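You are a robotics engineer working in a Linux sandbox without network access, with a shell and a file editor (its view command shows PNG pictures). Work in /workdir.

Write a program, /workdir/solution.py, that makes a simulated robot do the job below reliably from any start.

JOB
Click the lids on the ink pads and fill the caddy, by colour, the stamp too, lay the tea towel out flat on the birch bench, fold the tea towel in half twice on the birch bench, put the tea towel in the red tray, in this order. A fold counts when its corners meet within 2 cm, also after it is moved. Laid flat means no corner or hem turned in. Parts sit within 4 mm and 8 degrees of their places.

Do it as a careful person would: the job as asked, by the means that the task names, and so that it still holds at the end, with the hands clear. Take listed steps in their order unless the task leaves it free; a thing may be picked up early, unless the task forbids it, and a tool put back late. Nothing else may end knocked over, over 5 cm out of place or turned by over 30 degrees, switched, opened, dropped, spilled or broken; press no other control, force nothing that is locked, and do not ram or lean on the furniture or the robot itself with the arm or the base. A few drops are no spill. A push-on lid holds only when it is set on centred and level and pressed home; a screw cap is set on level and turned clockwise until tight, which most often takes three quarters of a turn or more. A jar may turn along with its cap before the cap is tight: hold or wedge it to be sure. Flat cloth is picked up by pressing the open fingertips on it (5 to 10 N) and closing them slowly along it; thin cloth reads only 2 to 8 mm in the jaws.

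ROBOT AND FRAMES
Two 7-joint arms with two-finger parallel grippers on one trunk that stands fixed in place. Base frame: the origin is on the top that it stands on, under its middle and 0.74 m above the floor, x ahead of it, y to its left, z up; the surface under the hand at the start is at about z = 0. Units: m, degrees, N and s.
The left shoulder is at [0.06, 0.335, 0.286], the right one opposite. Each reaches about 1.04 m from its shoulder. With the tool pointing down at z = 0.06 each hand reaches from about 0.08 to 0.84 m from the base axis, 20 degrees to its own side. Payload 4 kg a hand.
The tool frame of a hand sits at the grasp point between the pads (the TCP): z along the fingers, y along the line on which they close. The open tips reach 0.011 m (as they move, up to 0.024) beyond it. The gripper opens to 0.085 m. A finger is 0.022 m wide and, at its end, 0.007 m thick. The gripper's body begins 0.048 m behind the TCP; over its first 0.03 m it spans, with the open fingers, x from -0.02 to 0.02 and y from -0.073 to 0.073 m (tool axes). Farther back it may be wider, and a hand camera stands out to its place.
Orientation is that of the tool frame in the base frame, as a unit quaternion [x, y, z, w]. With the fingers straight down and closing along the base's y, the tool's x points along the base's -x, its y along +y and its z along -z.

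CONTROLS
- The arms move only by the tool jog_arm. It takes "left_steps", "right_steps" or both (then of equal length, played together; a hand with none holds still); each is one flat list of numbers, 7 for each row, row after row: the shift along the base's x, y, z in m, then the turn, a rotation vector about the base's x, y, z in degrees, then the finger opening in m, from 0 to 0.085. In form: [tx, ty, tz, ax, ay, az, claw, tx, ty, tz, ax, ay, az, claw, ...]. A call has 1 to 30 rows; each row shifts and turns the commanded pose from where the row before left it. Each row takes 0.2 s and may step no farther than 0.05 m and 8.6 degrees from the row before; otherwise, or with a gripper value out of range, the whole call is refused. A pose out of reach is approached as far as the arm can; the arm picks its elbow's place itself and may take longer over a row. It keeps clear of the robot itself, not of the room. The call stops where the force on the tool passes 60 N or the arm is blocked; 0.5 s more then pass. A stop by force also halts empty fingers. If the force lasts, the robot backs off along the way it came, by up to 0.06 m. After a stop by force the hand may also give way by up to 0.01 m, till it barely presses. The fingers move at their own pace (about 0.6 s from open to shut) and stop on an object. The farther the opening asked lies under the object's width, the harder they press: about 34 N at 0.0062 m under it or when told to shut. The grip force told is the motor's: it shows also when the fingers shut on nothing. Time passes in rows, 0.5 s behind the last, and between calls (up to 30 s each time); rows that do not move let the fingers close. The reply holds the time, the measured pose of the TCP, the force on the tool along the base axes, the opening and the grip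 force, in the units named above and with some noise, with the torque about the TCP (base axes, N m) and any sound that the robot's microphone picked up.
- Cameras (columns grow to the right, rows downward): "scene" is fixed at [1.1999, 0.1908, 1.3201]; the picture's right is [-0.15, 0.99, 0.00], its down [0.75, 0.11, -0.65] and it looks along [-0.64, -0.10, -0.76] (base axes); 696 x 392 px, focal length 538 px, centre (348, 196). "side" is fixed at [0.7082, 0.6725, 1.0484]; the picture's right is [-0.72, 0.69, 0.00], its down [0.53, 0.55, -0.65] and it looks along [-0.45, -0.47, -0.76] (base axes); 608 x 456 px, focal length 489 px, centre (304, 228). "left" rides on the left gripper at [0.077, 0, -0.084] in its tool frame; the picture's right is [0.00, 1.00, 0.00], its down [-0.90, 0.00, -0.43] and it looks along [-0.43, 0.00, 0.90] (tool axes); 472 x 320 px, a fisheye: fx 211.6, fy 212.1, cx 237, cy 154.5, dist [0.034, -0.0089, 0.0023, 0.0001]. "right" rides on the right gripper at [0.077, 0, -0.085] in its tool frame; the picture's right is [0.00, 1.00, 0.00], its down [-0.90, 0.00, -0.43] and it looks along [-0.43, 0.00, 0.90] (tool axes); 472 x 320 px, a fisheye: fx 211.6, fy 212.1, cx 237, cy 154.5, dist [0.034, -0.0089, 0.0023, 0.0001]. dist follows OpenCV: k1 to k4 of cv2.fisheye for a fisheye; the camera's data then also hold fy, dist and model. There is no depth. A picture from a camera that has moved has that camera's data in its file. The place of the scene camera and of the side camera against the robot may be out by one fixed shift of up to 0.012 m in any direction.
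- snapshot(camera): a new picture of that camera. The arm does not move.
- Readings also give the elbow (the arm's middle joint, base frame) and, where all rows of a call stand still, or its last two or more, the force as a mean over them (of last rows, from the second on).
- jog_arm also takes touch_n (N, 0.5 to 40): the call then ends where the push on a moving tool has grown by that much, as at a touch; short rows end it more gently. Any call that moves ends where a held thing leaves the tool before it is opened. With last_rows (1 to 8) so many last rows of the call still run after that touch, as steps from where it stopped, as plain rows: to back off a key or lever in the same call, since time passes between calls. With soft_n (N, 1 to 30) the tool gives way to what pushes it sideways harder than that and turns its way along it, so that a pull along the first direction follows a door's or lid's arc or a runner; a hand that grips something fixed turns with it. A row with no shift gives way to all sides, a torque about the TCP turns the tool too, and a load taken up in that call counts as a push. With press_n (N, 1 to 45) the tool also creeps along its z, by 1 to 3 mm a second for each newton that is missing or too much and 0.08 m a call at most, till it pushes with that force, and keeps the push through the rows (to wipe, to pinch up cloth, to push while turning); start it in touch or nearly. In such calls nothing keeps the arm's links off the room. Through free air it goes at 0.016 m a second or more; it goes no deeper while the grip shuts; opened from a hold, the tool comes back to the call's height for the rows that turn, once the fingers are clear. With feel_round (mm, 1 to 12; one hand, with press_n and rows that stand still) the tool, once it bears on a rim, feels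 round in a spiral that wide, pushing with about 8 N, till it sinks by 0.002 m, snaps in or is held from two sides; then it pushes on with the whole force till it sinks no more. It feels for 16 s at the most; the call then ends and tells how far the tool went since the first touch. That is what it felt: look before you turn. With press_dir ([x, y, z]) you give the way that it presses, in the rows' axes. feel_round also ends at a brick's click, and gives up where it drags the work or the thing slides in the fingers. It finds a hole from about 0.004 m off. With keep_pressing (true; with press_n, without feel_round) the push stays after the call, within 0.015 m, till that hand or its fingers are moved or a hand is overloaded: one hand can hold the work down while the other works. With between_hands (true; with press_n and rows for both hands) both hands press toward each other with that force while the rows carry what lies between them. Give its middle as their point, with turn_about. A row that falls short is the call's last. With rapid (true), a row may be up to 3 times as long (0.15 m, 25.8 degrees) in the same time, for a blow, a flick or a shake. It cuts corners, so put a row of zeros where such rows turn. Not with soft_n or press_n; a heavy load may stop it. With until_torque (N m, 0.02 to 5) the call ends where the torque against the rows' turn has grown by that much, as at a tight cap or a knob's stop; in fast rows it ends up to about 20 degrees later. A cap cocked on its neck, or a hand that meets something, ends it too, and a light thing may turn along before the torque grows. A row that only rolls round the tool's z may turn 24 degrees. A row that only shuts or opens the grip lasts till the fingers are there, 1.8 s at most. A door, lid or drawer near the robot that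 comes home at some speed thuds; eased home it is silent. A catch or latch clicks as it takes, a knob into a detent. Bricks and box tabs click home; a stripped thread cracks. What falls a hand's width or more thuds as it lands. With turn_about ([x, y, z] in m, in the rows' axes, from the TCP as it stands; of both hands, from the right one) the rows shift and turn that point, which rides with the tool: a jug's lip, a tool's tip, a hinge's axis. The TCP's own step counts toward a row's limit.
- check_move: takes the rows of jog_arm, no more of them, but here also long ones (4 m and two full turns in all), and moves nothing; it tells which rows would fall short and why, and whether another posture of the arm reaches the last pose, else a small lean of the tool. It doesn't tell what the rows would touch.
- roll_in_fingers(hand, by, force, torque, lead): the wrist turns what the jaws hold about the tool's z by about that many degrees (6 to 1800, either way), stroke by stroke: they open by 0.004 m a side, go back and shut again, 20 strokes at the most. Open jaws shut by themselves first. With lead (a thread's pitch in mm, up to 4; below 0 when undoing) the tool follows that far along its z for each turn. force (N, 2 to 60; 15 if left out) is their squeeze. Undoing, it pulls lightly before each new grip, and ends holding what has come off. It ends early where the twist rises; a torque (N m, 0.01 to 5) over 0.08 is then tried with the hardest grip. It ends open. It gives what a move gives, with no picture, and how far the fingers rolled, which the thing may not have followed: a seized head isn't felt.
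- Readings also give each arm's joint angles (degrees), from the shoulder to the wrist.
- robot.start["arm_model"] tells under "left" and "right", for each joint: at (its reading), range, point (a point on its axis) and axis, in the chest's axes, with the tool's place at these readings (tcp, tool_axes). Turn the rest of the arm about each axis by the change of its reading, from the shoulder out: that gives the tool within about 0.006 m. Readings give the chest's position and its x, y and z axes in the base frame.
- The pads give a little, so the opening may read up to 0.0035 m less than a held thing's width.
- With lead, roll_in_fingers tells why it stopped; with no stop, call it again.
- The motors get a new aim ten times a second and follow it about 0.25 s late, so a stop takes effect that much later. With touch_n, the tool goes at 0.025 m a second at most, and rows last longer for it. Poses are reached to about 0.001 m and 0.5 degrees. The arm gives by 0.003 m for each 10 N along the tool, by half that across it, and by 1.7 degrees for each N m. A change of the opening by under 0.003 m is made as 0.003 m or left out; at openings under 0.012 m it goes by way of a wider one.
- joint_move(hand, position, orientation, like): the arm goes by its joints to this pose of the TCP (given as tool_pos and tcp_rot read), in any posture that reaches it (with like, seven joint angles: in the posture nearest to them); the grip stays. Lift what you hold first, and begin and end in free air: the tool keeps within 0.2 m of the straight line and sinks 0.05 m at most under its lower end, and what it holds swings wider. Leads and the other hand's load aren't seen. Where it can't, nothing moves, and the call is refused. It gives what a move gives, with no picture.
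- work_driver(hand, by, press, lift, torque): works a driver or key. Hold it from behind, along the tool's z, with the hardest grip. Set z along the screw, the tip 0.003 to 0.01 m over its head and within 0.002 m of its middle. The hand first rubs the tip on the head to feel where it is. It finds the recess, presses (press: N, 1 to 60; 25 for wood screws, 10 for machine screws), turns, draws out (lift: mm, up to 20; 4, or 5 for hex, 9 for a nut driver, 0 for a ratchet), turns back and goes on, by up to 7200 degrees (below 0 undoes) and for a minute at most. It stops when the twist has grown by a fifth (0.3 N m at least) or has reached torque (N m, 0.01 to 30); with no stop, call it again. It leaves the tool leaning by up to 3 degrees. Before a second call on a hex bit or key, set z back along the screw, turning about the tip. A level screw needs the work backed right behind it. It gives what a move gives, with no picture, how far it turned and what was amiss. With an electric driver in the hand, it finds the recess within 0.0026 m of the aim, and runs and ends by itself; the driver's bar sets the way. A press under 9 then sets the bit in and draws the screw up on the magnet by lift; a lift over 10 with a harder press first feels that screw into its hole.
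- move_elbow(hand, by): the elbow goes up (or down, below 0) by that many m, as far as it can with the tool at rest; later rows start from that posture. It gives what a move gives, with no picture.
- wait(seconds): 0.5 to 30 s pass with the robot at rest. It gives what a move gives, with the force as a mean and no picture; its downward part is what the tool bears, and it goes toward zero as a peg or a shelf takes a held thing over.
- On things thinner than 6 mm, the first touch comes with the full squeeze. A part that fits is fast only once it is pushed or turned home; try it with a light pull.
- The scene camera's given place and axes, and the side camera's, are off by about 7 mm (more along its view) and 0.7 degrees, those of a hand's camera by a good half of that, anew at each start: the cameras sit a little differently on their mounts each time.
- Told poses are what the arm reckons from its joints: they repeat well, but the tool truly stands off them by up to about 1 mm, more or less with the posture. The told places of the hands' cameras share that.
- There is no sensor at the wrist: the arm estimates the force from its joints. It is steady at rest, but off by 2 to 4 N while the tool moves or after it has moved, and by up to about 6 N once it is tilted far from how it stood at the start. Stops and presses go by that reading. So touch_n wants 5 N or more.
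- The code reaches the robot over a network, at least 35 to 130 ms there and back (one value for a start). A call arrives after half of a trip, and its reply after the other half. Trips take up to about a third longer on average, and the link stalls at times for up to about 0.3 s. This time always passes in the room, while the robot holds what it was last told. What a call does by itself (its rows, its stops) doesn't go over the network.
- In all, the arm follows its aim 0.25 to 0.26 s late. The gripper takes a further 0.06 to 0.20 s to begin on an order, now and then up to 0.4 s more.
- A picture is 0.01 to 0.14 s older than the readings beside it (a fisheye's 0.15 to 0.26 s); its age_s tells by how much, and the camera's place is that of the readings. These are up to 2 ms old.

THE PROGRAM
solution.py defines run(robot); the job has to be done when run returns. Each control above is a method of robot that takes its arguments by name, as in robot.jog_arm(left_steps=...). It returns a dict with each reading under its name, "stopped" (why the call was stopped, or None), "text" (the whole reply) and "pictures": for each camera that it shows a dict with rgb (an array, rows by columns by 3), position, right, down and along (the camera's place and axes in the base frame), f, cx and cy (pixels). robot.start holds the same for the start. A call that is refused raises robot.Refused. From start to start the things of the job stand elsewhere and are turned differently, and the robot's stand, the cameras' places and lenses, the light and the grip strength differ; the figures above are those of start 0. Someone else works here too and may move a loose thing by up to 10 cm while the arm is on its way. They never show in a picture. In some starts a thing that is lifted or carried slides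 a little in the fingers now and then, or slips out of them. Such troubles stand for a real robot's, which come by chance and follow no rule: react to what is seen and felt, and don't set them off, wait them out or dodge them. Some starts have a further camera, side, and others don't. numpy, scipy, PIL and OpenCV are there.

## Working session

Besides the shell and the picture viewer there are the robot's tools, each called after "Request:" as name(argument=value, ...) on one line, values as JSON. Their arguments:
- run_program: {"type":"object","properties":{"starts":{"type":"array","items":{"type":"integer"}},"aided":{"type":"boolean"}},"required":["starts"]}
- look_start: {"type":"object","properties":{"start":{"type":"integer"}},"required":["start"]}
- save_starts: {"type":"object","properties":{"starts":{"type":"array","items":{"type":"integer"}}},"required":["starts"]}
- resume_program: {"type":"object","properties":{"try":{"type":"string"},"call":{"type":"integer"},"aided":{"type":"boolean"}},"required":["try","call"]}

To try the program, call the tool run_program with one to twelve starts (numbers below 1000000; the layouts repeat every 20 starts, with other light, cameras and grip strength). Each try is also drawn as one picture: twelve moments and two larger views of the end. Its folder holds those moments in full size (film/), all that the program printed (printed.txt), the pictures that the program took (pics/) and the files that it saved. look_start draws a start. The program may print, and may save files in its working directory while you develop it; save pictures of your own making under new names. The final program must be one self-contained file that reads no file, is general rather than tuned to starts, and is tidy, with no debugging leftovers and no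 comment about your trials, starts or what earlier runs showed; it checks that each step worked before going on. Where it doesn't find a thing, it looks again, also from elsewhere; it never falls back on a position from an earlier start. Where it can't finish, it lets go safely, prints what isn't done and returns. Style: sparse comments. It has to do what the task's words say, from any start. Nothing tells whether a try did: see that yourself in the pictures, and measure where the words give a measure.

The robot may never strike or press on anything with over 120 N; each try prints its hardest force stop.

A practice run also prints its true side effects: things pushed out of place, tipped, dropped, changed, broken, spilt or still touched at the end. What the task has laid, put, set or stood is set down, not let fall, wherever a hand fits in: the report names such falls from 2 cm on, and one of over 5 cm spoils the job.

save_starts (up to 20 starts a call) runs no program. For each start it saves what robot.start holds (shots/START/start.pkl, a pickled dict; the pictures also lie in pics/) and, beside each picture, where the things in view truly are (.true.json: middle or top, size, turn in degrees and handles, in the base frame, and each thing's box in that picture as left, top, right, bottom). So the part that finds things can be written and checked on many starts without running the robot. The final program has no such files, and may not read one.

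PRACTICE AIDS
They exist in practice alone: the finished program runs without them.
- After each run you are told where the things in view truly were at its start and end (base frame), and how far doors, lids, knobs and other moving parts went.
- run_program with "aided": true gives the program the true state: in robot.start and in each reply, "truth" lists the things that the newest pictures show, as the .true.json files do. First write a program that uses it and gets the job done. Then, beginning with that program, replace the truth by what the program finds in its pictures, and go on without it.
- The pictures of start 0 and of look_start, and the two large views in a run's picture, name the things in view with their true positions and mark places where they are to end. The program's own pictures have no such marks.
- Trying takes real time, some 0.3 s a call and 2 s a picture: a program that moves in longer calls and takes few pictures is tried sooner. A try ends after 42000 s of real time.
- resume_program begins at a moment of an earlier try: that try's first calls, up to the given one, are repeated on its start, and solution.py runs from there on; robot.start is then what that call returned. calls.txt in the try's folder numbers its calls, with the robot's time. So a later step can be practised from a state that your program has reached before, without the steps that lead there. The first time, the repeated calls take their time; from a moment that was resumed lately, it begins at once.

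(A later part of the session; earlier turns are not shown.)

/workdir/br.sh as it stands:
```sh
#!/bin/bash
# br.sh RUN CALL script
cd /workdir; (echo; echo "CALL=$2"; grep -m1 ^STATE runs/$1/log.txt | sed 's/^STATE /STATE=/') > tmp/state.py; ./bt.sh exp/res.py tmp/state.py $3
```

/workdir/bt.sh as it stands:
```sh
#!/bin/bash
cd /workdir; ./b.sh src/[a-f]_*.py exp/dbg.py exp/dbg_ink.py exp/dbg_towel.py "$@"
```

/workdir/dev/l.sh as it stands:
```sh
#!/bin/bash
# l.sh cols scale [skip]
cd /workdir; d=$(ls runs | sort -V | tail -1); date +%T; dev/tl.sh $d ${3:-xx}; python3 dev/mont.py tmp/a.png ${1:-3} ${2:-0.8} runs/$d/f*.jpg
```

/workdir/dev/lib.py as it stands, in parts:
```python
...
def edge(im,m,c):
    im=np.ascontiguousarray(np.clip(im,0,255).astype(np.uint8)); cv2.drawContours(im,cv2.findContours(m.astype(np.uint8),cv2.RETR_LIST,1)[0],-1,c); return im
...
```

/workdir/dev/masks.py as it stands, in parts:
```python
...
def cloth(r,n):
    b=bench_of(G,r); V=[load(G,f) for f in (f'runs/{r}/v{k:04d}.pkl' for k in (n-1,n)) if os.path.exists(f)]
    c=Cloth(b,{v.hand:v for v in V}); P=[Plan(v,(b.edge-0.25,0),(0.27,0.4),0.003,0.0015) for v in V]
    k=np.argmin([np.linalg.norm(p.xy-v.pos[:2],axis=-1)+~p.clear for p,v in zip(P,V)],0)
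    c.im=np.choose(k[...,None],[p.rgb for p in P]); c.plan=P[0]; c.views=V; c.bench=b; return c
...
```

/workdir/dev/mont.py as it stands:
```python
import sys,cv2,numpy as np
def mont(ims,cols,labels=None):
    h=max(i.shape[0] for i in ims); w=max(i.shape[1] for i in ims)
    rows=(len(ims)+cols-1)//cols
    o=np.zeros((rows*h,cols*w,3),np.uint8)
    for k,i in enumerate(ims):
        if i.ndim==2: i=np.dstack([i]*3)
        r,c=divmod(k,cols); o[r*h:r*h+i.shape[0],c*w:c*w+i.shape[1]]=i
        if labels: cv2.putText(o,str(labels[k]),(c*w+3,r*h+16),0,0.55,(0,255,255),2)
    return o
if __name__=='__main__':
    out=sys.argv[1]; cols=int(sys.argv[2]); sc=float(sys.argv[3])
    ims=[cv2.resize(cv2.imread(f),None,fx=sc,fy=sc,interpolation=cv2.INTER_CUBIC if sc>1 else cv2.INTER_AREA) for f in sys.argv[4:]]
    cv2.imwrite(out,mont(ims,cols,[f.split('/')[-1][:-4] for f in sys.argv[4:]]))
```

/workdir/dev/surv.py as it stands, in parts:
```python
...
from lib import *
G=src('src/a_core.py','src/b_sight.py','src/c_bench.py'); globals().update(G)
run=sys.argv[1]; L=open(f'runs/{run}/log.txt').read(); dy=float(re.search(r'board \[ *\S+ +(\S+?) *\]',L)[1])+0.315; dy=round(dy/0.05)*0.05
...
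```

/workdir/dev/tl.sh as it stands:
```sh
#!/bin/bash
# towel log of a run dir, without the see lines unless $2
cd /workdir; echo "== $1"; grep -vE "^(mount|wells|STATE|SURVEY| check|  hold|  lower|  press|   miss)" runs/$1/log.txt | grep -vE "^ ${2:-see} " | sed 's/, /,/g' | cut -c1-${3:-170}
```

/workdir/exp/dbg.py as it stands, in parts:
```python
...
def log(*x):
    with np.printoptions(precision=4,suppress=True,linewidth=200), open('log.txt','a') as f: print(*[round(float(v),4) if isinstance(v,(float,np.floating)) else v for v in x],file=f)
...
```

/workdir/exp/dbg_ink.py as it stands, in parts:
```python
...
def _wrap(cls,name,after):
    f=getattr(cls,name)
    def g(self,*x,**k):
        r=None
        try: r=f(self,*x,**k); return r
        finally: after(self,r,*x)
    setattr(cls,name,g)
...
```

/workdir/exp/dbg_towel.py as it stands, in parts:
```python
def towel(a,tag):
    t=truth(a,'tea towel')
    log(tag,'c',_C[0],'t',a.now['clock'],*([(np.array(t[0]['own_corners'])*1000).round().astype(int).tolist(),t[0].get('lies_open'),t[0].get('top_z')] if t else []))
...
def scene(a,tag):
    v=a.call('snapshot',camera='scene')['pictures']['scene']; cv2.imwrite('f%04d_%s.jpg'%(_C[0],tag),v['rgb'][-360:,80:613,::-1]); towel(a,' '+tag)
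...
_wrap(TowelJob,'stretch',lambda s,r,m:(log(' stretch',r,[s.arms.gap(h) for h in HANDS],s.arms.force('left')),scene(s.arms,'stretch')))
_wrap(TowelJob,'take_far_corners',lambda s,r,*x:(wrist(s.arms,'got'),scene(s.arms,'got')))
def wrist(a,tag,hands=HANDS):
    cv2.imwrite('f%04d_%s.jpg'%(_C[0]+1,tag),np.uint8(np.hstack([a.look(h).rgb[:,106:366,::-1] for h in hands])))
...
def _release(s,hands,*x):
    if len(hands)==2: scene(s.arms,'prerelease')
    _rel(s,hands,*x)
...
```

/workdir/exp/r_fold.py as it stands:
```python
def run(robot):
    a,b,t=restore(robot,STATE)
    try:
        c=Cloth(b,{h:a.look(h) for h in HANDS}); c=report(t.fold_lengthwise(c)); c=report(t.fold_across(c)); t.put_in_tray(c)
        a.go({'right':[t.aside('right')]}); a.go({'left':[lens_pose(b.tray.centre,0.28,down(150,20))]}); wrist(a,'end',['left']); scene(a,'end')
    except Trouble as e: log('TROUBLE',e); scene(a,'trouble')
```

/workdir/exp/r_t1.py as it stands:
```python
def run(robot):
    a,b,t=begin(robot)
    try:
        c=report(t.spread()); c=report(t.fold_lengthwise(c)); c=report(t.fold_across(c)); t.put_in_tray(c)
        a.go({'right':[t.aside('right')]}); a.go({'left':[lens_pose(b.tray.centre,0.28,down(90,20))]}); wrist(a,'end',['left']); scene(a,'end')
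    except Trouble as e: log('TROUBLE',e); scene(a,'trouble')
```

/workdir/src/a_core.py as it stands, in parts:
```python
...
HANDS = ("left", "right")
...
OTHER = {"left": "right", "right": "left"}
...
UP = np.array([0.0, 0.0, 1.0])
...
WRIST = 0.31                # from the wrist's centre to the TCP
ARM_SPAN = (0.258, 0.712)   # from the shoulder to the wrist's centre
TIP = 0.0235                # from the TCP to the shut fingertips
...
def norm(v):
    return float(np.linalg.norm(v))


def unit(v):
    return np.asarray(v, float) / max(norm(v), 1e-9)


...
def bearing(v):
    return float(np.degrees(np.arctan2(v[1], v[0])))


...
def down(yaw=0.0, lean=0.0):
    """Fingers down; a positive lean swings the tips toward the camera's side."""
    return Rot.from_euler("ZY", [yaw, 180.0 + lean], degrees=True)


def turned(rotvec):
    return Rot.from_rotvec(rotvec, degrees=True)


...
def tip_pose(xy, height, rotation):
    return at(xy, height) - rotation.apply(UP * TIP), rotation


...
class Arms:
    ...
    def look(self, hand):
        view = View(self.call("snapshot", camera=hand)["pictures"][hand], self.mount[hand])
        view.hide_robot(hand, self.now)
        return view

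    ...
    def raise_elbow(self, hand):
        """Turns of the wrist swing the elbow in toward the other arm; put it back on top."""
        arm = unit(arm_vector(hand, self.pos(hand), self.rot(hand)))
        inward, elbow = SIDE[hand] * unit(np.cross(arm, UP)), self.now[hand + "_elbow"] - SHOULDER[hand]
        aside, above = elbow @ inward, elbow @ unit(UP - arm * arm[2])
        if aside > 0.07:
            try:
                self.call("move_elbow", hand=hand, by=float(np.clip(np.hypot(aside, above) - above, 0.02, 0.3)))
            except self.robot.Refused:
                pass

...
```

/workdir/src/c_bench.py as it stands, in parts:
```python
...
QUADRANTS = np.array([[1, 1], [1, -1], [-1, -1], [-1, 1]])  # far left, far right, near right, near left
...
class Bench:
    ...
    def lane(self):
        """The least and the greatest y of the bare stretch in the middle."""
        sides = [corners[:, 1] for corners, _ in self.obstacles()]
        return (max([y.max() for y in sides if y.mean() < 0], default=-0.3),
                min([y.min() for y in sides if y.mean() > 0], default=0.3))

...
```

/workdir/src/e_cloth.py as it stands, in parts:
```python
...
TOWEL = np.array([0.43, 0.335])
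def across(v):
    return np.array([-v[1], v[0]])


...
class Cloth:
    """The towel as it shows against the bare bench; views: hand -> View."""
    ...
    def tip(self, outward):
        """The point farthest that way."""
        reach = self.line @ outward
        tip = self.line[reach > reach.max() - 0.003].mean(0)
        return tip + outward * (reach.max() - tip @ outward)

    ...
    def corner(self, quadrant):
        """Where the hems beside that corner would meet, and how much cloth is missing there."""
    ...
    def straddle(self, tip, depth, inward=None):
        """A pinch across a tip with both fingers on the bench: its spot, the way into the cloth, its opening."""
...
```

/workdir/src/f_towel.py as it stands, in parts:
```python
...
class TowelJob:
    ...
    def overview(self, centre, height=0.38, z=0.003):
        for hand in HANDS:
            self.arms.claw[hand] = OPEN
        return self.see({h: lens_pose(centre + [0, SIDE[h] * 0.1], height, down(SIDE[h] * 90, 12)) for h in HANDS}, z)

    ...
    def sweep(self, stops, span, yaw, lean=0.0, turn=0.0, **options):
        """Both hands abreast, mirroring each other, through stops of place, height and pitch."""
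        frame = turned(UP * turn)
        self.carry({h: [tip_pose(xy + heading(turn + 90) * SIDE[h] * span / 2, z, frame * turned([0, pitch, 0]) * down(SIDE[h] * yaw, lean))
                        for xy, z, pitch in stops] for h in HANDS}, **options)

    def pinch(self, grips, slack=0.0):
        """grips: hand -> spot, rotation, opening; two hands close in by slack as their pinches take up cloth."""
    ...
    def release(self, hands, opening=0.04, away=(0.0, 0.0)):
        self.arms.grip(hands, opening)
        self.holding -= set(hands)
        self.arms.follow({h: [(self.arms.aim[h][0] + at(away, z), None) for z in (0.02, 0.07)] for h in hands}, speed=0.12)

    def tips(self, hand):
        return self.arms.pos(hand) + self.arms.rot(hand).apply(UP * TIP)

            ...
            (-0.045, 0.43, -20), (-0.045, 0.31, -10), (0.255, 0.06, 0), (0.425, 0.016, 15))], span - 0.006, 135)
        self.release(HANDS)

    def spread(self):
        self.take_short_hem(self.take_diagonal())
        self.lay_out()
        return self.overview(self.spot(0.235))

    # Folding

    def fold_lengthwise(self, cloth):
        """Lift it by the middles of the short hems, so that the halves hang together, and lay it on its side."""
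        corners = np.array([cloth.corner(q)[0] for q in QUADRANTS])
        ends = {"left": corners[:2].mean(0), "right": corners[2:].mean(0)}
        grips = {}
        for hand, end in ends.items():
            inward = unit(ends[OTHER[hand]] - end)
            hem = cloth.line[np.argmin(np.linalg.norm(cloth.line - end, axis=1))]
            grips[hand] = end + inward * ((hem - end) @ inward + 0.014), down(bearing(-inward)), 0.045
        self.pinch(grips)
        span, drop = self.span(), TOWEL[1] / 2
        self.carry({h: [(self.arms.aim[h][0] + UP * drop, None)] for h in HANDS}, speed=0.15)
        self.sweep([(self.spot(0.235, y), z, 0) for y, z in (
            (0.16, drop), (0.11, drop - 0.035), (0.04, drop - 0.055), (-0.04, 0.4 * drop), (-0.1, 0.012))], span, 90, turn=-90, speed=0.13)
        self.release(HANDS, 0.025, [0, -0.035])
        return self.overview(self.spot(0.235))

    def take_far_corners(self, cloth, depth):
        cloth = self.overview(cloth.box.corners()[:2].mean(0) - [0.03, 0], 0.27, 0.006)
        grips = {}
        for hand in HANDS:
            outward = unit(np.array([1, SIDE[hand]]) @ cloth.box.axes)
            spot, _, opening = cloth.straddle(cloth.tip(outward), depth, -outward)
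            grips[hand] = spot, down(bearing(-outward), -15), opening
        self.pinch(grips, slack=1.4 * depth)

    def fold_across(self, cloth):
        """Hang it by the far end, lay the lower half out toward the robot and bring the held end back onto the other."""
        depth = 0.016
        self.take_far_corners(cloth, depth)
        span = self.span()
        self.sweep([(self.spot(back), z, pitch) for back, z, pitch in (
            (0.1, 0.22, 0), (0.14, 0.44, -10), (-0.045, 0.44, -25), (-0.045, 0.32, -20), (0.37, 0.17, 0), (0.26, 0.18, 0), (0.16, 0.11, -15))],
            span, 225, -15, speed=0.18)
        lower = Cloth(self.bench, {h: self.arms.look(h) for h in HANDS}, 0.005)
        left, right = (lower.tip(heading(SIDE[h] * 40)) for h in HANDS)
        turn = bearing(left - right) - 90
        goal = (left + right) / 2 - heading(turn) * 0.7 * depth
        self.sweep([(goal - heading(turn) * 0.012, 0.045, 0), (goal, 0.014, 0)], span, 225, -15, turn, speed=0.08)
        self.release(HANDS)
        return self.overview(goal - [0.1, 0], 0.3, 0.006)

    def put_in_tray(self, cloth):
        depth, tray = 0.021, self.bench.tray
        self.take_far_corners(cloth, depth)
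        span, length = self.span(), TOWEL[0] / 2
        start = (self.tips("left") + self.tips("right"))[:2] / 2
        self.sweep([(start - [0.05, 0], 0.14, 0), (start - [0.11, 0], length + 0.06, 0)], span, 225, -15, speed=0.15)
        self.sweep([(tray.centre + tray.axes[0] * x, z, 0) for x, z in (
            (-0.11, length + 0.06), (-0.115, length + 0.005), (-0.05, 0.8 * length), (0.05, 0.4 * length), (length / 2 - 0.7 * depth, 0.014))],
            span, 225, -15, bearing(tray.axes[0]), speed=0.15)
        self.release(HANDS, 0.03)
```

View /workdir/tmp/a.png

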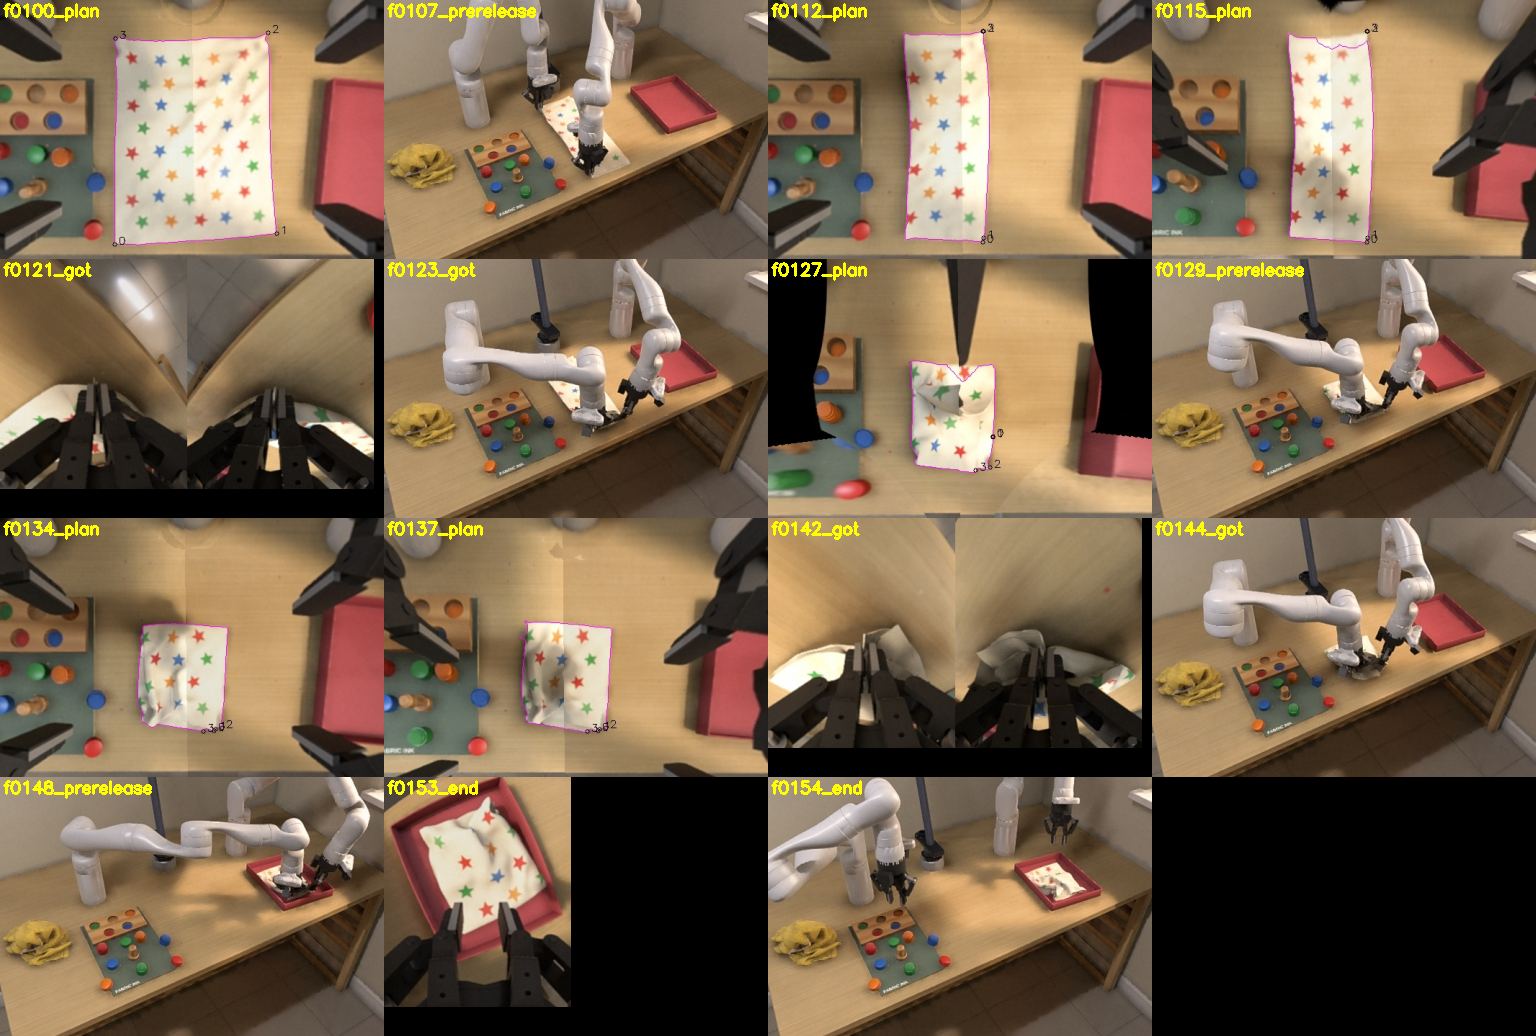

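```bash
cd /workdir && cp src/f_towel.py exp/f_towel_Q.py && python3 - <<'E'
s=open('src/a_core.py').read()
s=s.replace("        if aside > 0.07:","        if aside > 0.07 or aside < -0.2:").replace('"""Turns of the wrist swing the elbow in toward the other arm; put it back on top."""','"""Turns of the wrist swing the elbow aside, toward the other arm too; put it back on top."""')
s=s.replace("ARM_SPAN = (0.258, 0.712)","ARM_SPAN = (0.262, 0.712)")
open('src/a_core.py','w').write(s)
s=open('src/f_towel.py').read()
i=s.index("    # Folding"); j=s.index("    def put_in_tray")
s=s[:i]+'''    # Folding

    def fold_once(self, cloth):
        """Lift it by the middles of the long hems, so that the halves hang together, and draw it in over the edge."""
        corners = np.array([cloth.corner(q)[0] for q in QUADRANTS])
        ends = {"left": corners[[0, 3]].mean(0), "right": corners[[1, 2]].mean(0)}
        grips = {}
        for hand, end in ends.items():
            inward = unit(ends[OTHER[hand]] - end)
            hem = cloth.line[np.argmin(np.linalg.norm(cloth.line - end, axis=1))]
            grips[hand] = end + inward * ((hem - end) @ inward + 0.014), down(bearing(-inward)), 0.045
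        self.pinch(grips)
        span, (low, high) = self.span(), self.bench.lane()
        y = min(low + TOWEL[1] / 2 + 0.045, high - TOWEL[1] / 2)
        self.carry({h: [(self.arms.aim[h][0] + UP * 0.17, None)] for h in HANDS}, speed=0.18)
        self.sweep([(np.array([self.bench.edge - back, y]), z, pitch) for back, z, pitch in (
            (-0.045, 0.23, 0), (-0.045, 0.12, 0), (0.12, 0.06, -5), (0.225, 0.012, -15))], span, 90, speed=0.16)
        self.release(HANDS, 0.025, [-0.035, 0])
        return self.overview(np.array([self.bench.edge - 0.14, y]), 0.3, 0.005)

    def take_corners(self, cloth, quadrants, depth, leans):
        grips = {}
        for hand, quadrant, lean in zip(HANDS, quadrants, leans):
            outward = unit(np.array(quadrant) @ cloth.box.axes)
            spot, _, opening = cloth.straddle(cloth.tip(outward), depth, -outward)
            grips[hand] = spot, down(bearing(-outward), lean), opening
        self.pinch(grips, slack=depth)

    def fold_again(self, cloth):
        """Turn the right end over onto the left one."""
        self.take_corners(cloth, [(-1, -1), (1, -1)], 0.015, (-5, -self.lean0))
        return self.turn_over()

    lean0, lean1, swing, endz, short = 30, 25, 90, 0.016, 0.0
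    def turn_over(self):
        start = (self.tips("left") + self.tips("right"))[:2] / 2
        along, span = unit((self.tips("right") - self.tips("left"))[:2]), self.span()

        def poses(middle, z, share):
            frame = turned(UP * bearing(along)) * turned([-self.lean1 * share, 0, 0])
            return {"left": tip_pose(middle - along * span / 2, z, frame * down(45 - min(self.swing, 65) * share, -5 * (1 - share))),
                    "right": tip_pose(middle + along * span / 2, z, frame * down(135 + self.swing * share, -self.lean0 * (1 - share)))}

        def carry(stops, **options):
            self.carry({h: [poses(*stop)[h] for stop in stops] for h in HANDS}, **options)

        carry([(start + across(along) * s, z, share) for s, z, share in (
            (-0.03, 0.07, 0.0), (0.04, 0.12, 0.3), (0.12, 0.135, 0.6), (0.19, 0.105, 0.8))], speed=0.15)
        lower = Cloth(self.bench, {h: self.arms.look(h) for h in HANDS}, 0.005)
        near, far = (lower.tip(unit(across(along) + k * along)) for k in (-1, 1))
        along = unit(far - near)
        goal = far - along * (span / 2 + 0.016) - across(along) * (0.016 + self.short)
        carry([(goal - across(along) * 0.02, 0.05, 1.0), (goal, self.endz, 1.0)], speed=0.1)
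        self.release(HANDS, 0.04, across(along) * 0.03)
        return self.overview(goal - across(along) * 0.07, 0.3, 0.006)

'''+s[j:]
s=s.replace("""        depth, tray = 0.021, self.bench.tray
        self.take_far_corners(cloth, depth)
""","""        depth, tray = 0.018, self.bench.tray
        self.take_corners(cloth, QUADRANTS[:2], depth, (-15, -15))
""")
open('src/f_towel.py','w').write(s)
s=open('exp/dbg_towel.py').read()
s=s.replace("_wrap(TowelJob,'take_far_corners',lambda s,r,*x:(wrist(s.arms,'got'),scene(s.arms,'got')))","_wrap(TowelJob,'take_corners',lambda s,r,*x:(wrist(s.arms,'got'),towel(s.arms,' got')))")
s=s.replace("    if len(hands)==2: scene(s.arms,'prerelease')","    if len(hands)==2: wrist(s.arms,'prerelease'); towel(s.arms,' prerelease'); log('   tips',[np.round(s.tips(h)*1000).tolist() for h in HANDS])")
open('exp/dbg_towel.py','w').write(s)
E
sed -i 's/fold_lengthwise/fold_once/; s/fold_across/fold_again/' exp/r_fold.py exp/r_t1.py; ./br.sh 021_start11 98 exp/r_fold.py
```

```text
(no output)
```

Request:
resume_program(try="runs/021_start11", call=98, aided=true)

```text
start 11: the program ran to its end; ended at 238 s after 30 calls; force stops 0; side effects: none; picture: runs/023_start11/film.png
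truly, at the start (base frame, m): round ink pad middle [0.345, -0.393, 0.02], turned -172.0 degrees; round ink pad middle [0.408, -0.196, 0.018], turned -162.0 degrees; round ink pad middle [0.484, -0.315, 0.02], turned 90.0 degrees; round ink pad middle [0.357, -0.264, 0.02], turned 3.0 degrees; star stamp middle [0.418, -0.315, 0.031], turned 90.0 degrees; ink pad lid middle [0.505, -0.206, 0.014], turned 121.0 degrees; ink pad lid middle [0.418, -0.387, 0.014], turned -90.0 degrees; ink pad lid middle [0.352, -0.315, 0.014], turned -90.0 degrees; ink pad lid middle [0.482, -0.43, 0.013], turned 125.0 degrees; tea towel middle [0.352, 0.021, 0.022], its own corners [[0.455, 0.097, 0.001], [0.362, 0.045, 0.001], [0.251, 0.071, 0.001], [0.42, -0.04, 0.001]], 20% lying open; birch bench top [0.165, 0.03, 0.0], turned 90.0 degrees; towel tray top [0.353, 0.378, 0.004], turned 84.0 degrees; ink board middle [0.36, -0.315, 0.003], turned 90.0 degrees; ink caddy middle [0.258, -0.315, 0.013], turned 90.0 degrees; red tray middle [0.353, 0.378, 0.018], turned 84.0 degrees
truly, at the end (base frame, m): round ink pad middle [0.345, -0.393, 0.02], turned -172.0 degrees; round ink pad middle [0.408, -0.196, 0.018], turned -162.0 degrees; round ink pad middle [0.484, -0.315, 0.02], turned 90.0 degrees; round ink pad middle [0.357, -0.264, 0.02], turned 3.0 degrees; star stamp middle [0.418, -0.315, 0.031], turned 90.0 degrees; ink pad lid middle [0.505, -0.203, 0.014], turned 122.0 degrees; ink pad lid middle [0.418, -0.387, 0.014], turned -90.0 degrees; ink pad lid middle [0.352, -0.315, 0.014], turned -90.0 degrees; ink pad lid middle [0.482, -0.43, 0.013], turned 125.0 degrees; tea towel middle [0.424, 0.014, 0.002], its own corners [[0.528, -0.149, 0.006], [0.508, 0.185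, 0.002], [0.54, 0.175, 0.007], [0.526, -0.162, 0.006]], 51% lying open; birch bench top [0.165, 0.03, 0.0], turned 90.0 degrees; towel tray top [0.353, 0.378, 0.004], turned 84.0 degrees; ink board middle [0.36, -0.315, 0.003], turned 90.0 degrees; ink caddy middle [0.258, -0.315, 0.013], turned 90.0 degrees; red tray middle [0.353, 0.378, 0.018], turned 84.0 degrees
```

```bash
cd /workdir && dev/l.sh 4 0.72
```

```text
07:57:22
== 023_start11
 see c 100 t 192.1 [[541,-161,1],[518,176,1],[100,158,4],[113,-160,5]] 0.95 0.013
 elbow 102 r 0.02 [ 0.16 -0.17  0.66] [ 0.17 -0.2   0.67] 1.3
 pinch c 106 [('l',[315.0,149.0],92,45,0.0029),('r',[327.0,-147.0],-88,45,0.0029)]
 prerelease c 110 t 215.3 [[528,-149,6],[508,185,2],[540,175,6],[526,-162,6]] 0.49 0.023
   tips [[326.0,160.0,10.0],[327.0,-139.0,8.0]]
 elbow 114 l 0.3 [0.44 0.51 0.35] [0.44 0.51 0.35] 0.9
   !! 114 225.6 move_elbow ['left hand out of reach,approached as far as the arm can: row 1']
 elbow 115 r 0.02 [ 0.15 -0.21  0.68] [ 0.16 -0.23  0.68] 1.2
 see c 117 t 226.8 [[528,-149,6],[508,185,2],[540,175,7],[526,-162,6]] 0.51 0.019
SHAPE area 0.509 [227. 344.] [([540.0,184.0],7),([526.0,-161.0],1),([310.0,-150.0],3),([313.0,179.0],3)]
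   !! 118 229.1 jog_arm ['left hand out of reach,approached as far as the arm can: row 8 (row 8: joint 6,7 at its end (1 is at the shoulder); short by 0.009 m and 2.0 deg
 elbow 119 l 0.3 [0.48 0.31 0.29] [0.48 0.31 0.29] 0.9
   !! 119 230.0 move_elbow ['left hand out of reach,approached as far as the arm can: row 1']
 elbow 120 r 0.029 [ 0.26 -0.17  0.62] [ 0.27 -0.26  0.64] 1.8
   !! 121 232.6 jog_arm ['left hand out of reach,approached as far as the arm can: row 1 (row 1: joint 6,7 at its end (1 is at the shoulder); short by 0.006 m and 1.0 deg
 elbow 122 l 0.3 [0.48 0.3  0.29] [0.48 0.3  0.29] 1.0
   !! 122 233.6 move_elbow ['left hand out of reach,approached as far as the arm can: row 1']
   !! 123 236.0 jog_arm ['left hand out of reach,approached as far as the arm can: row 7 (row 7: joint 6,7 at its end (1 is at the shoulder); short by 0.0 m and 0.0 degre
 elbow 125 l 0.3 [0.48 0.3  0.31] [0.48 0.3  0.31] 0.8
   !! 125 238.1 move_elbow ['left hand out of reach,approached as far as the arm can: row 1']
 pinch c 125 [('l',[324.0,-138.0],43,67,0.0),('r',[515.0,-149.0],133,63,0.0)]
 got c 127 t 238.1 [[528,-149,6],[508,185,2],[540,175,7],[526,-162,6]] 0.51 0.019
TROUBLE the tea towel is not in the fingers
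 trouble c 128 t 238.1 [[528,-149,6],[508,185,2],[540,175,7],[526,-162,6]] 0.51 0.019
```

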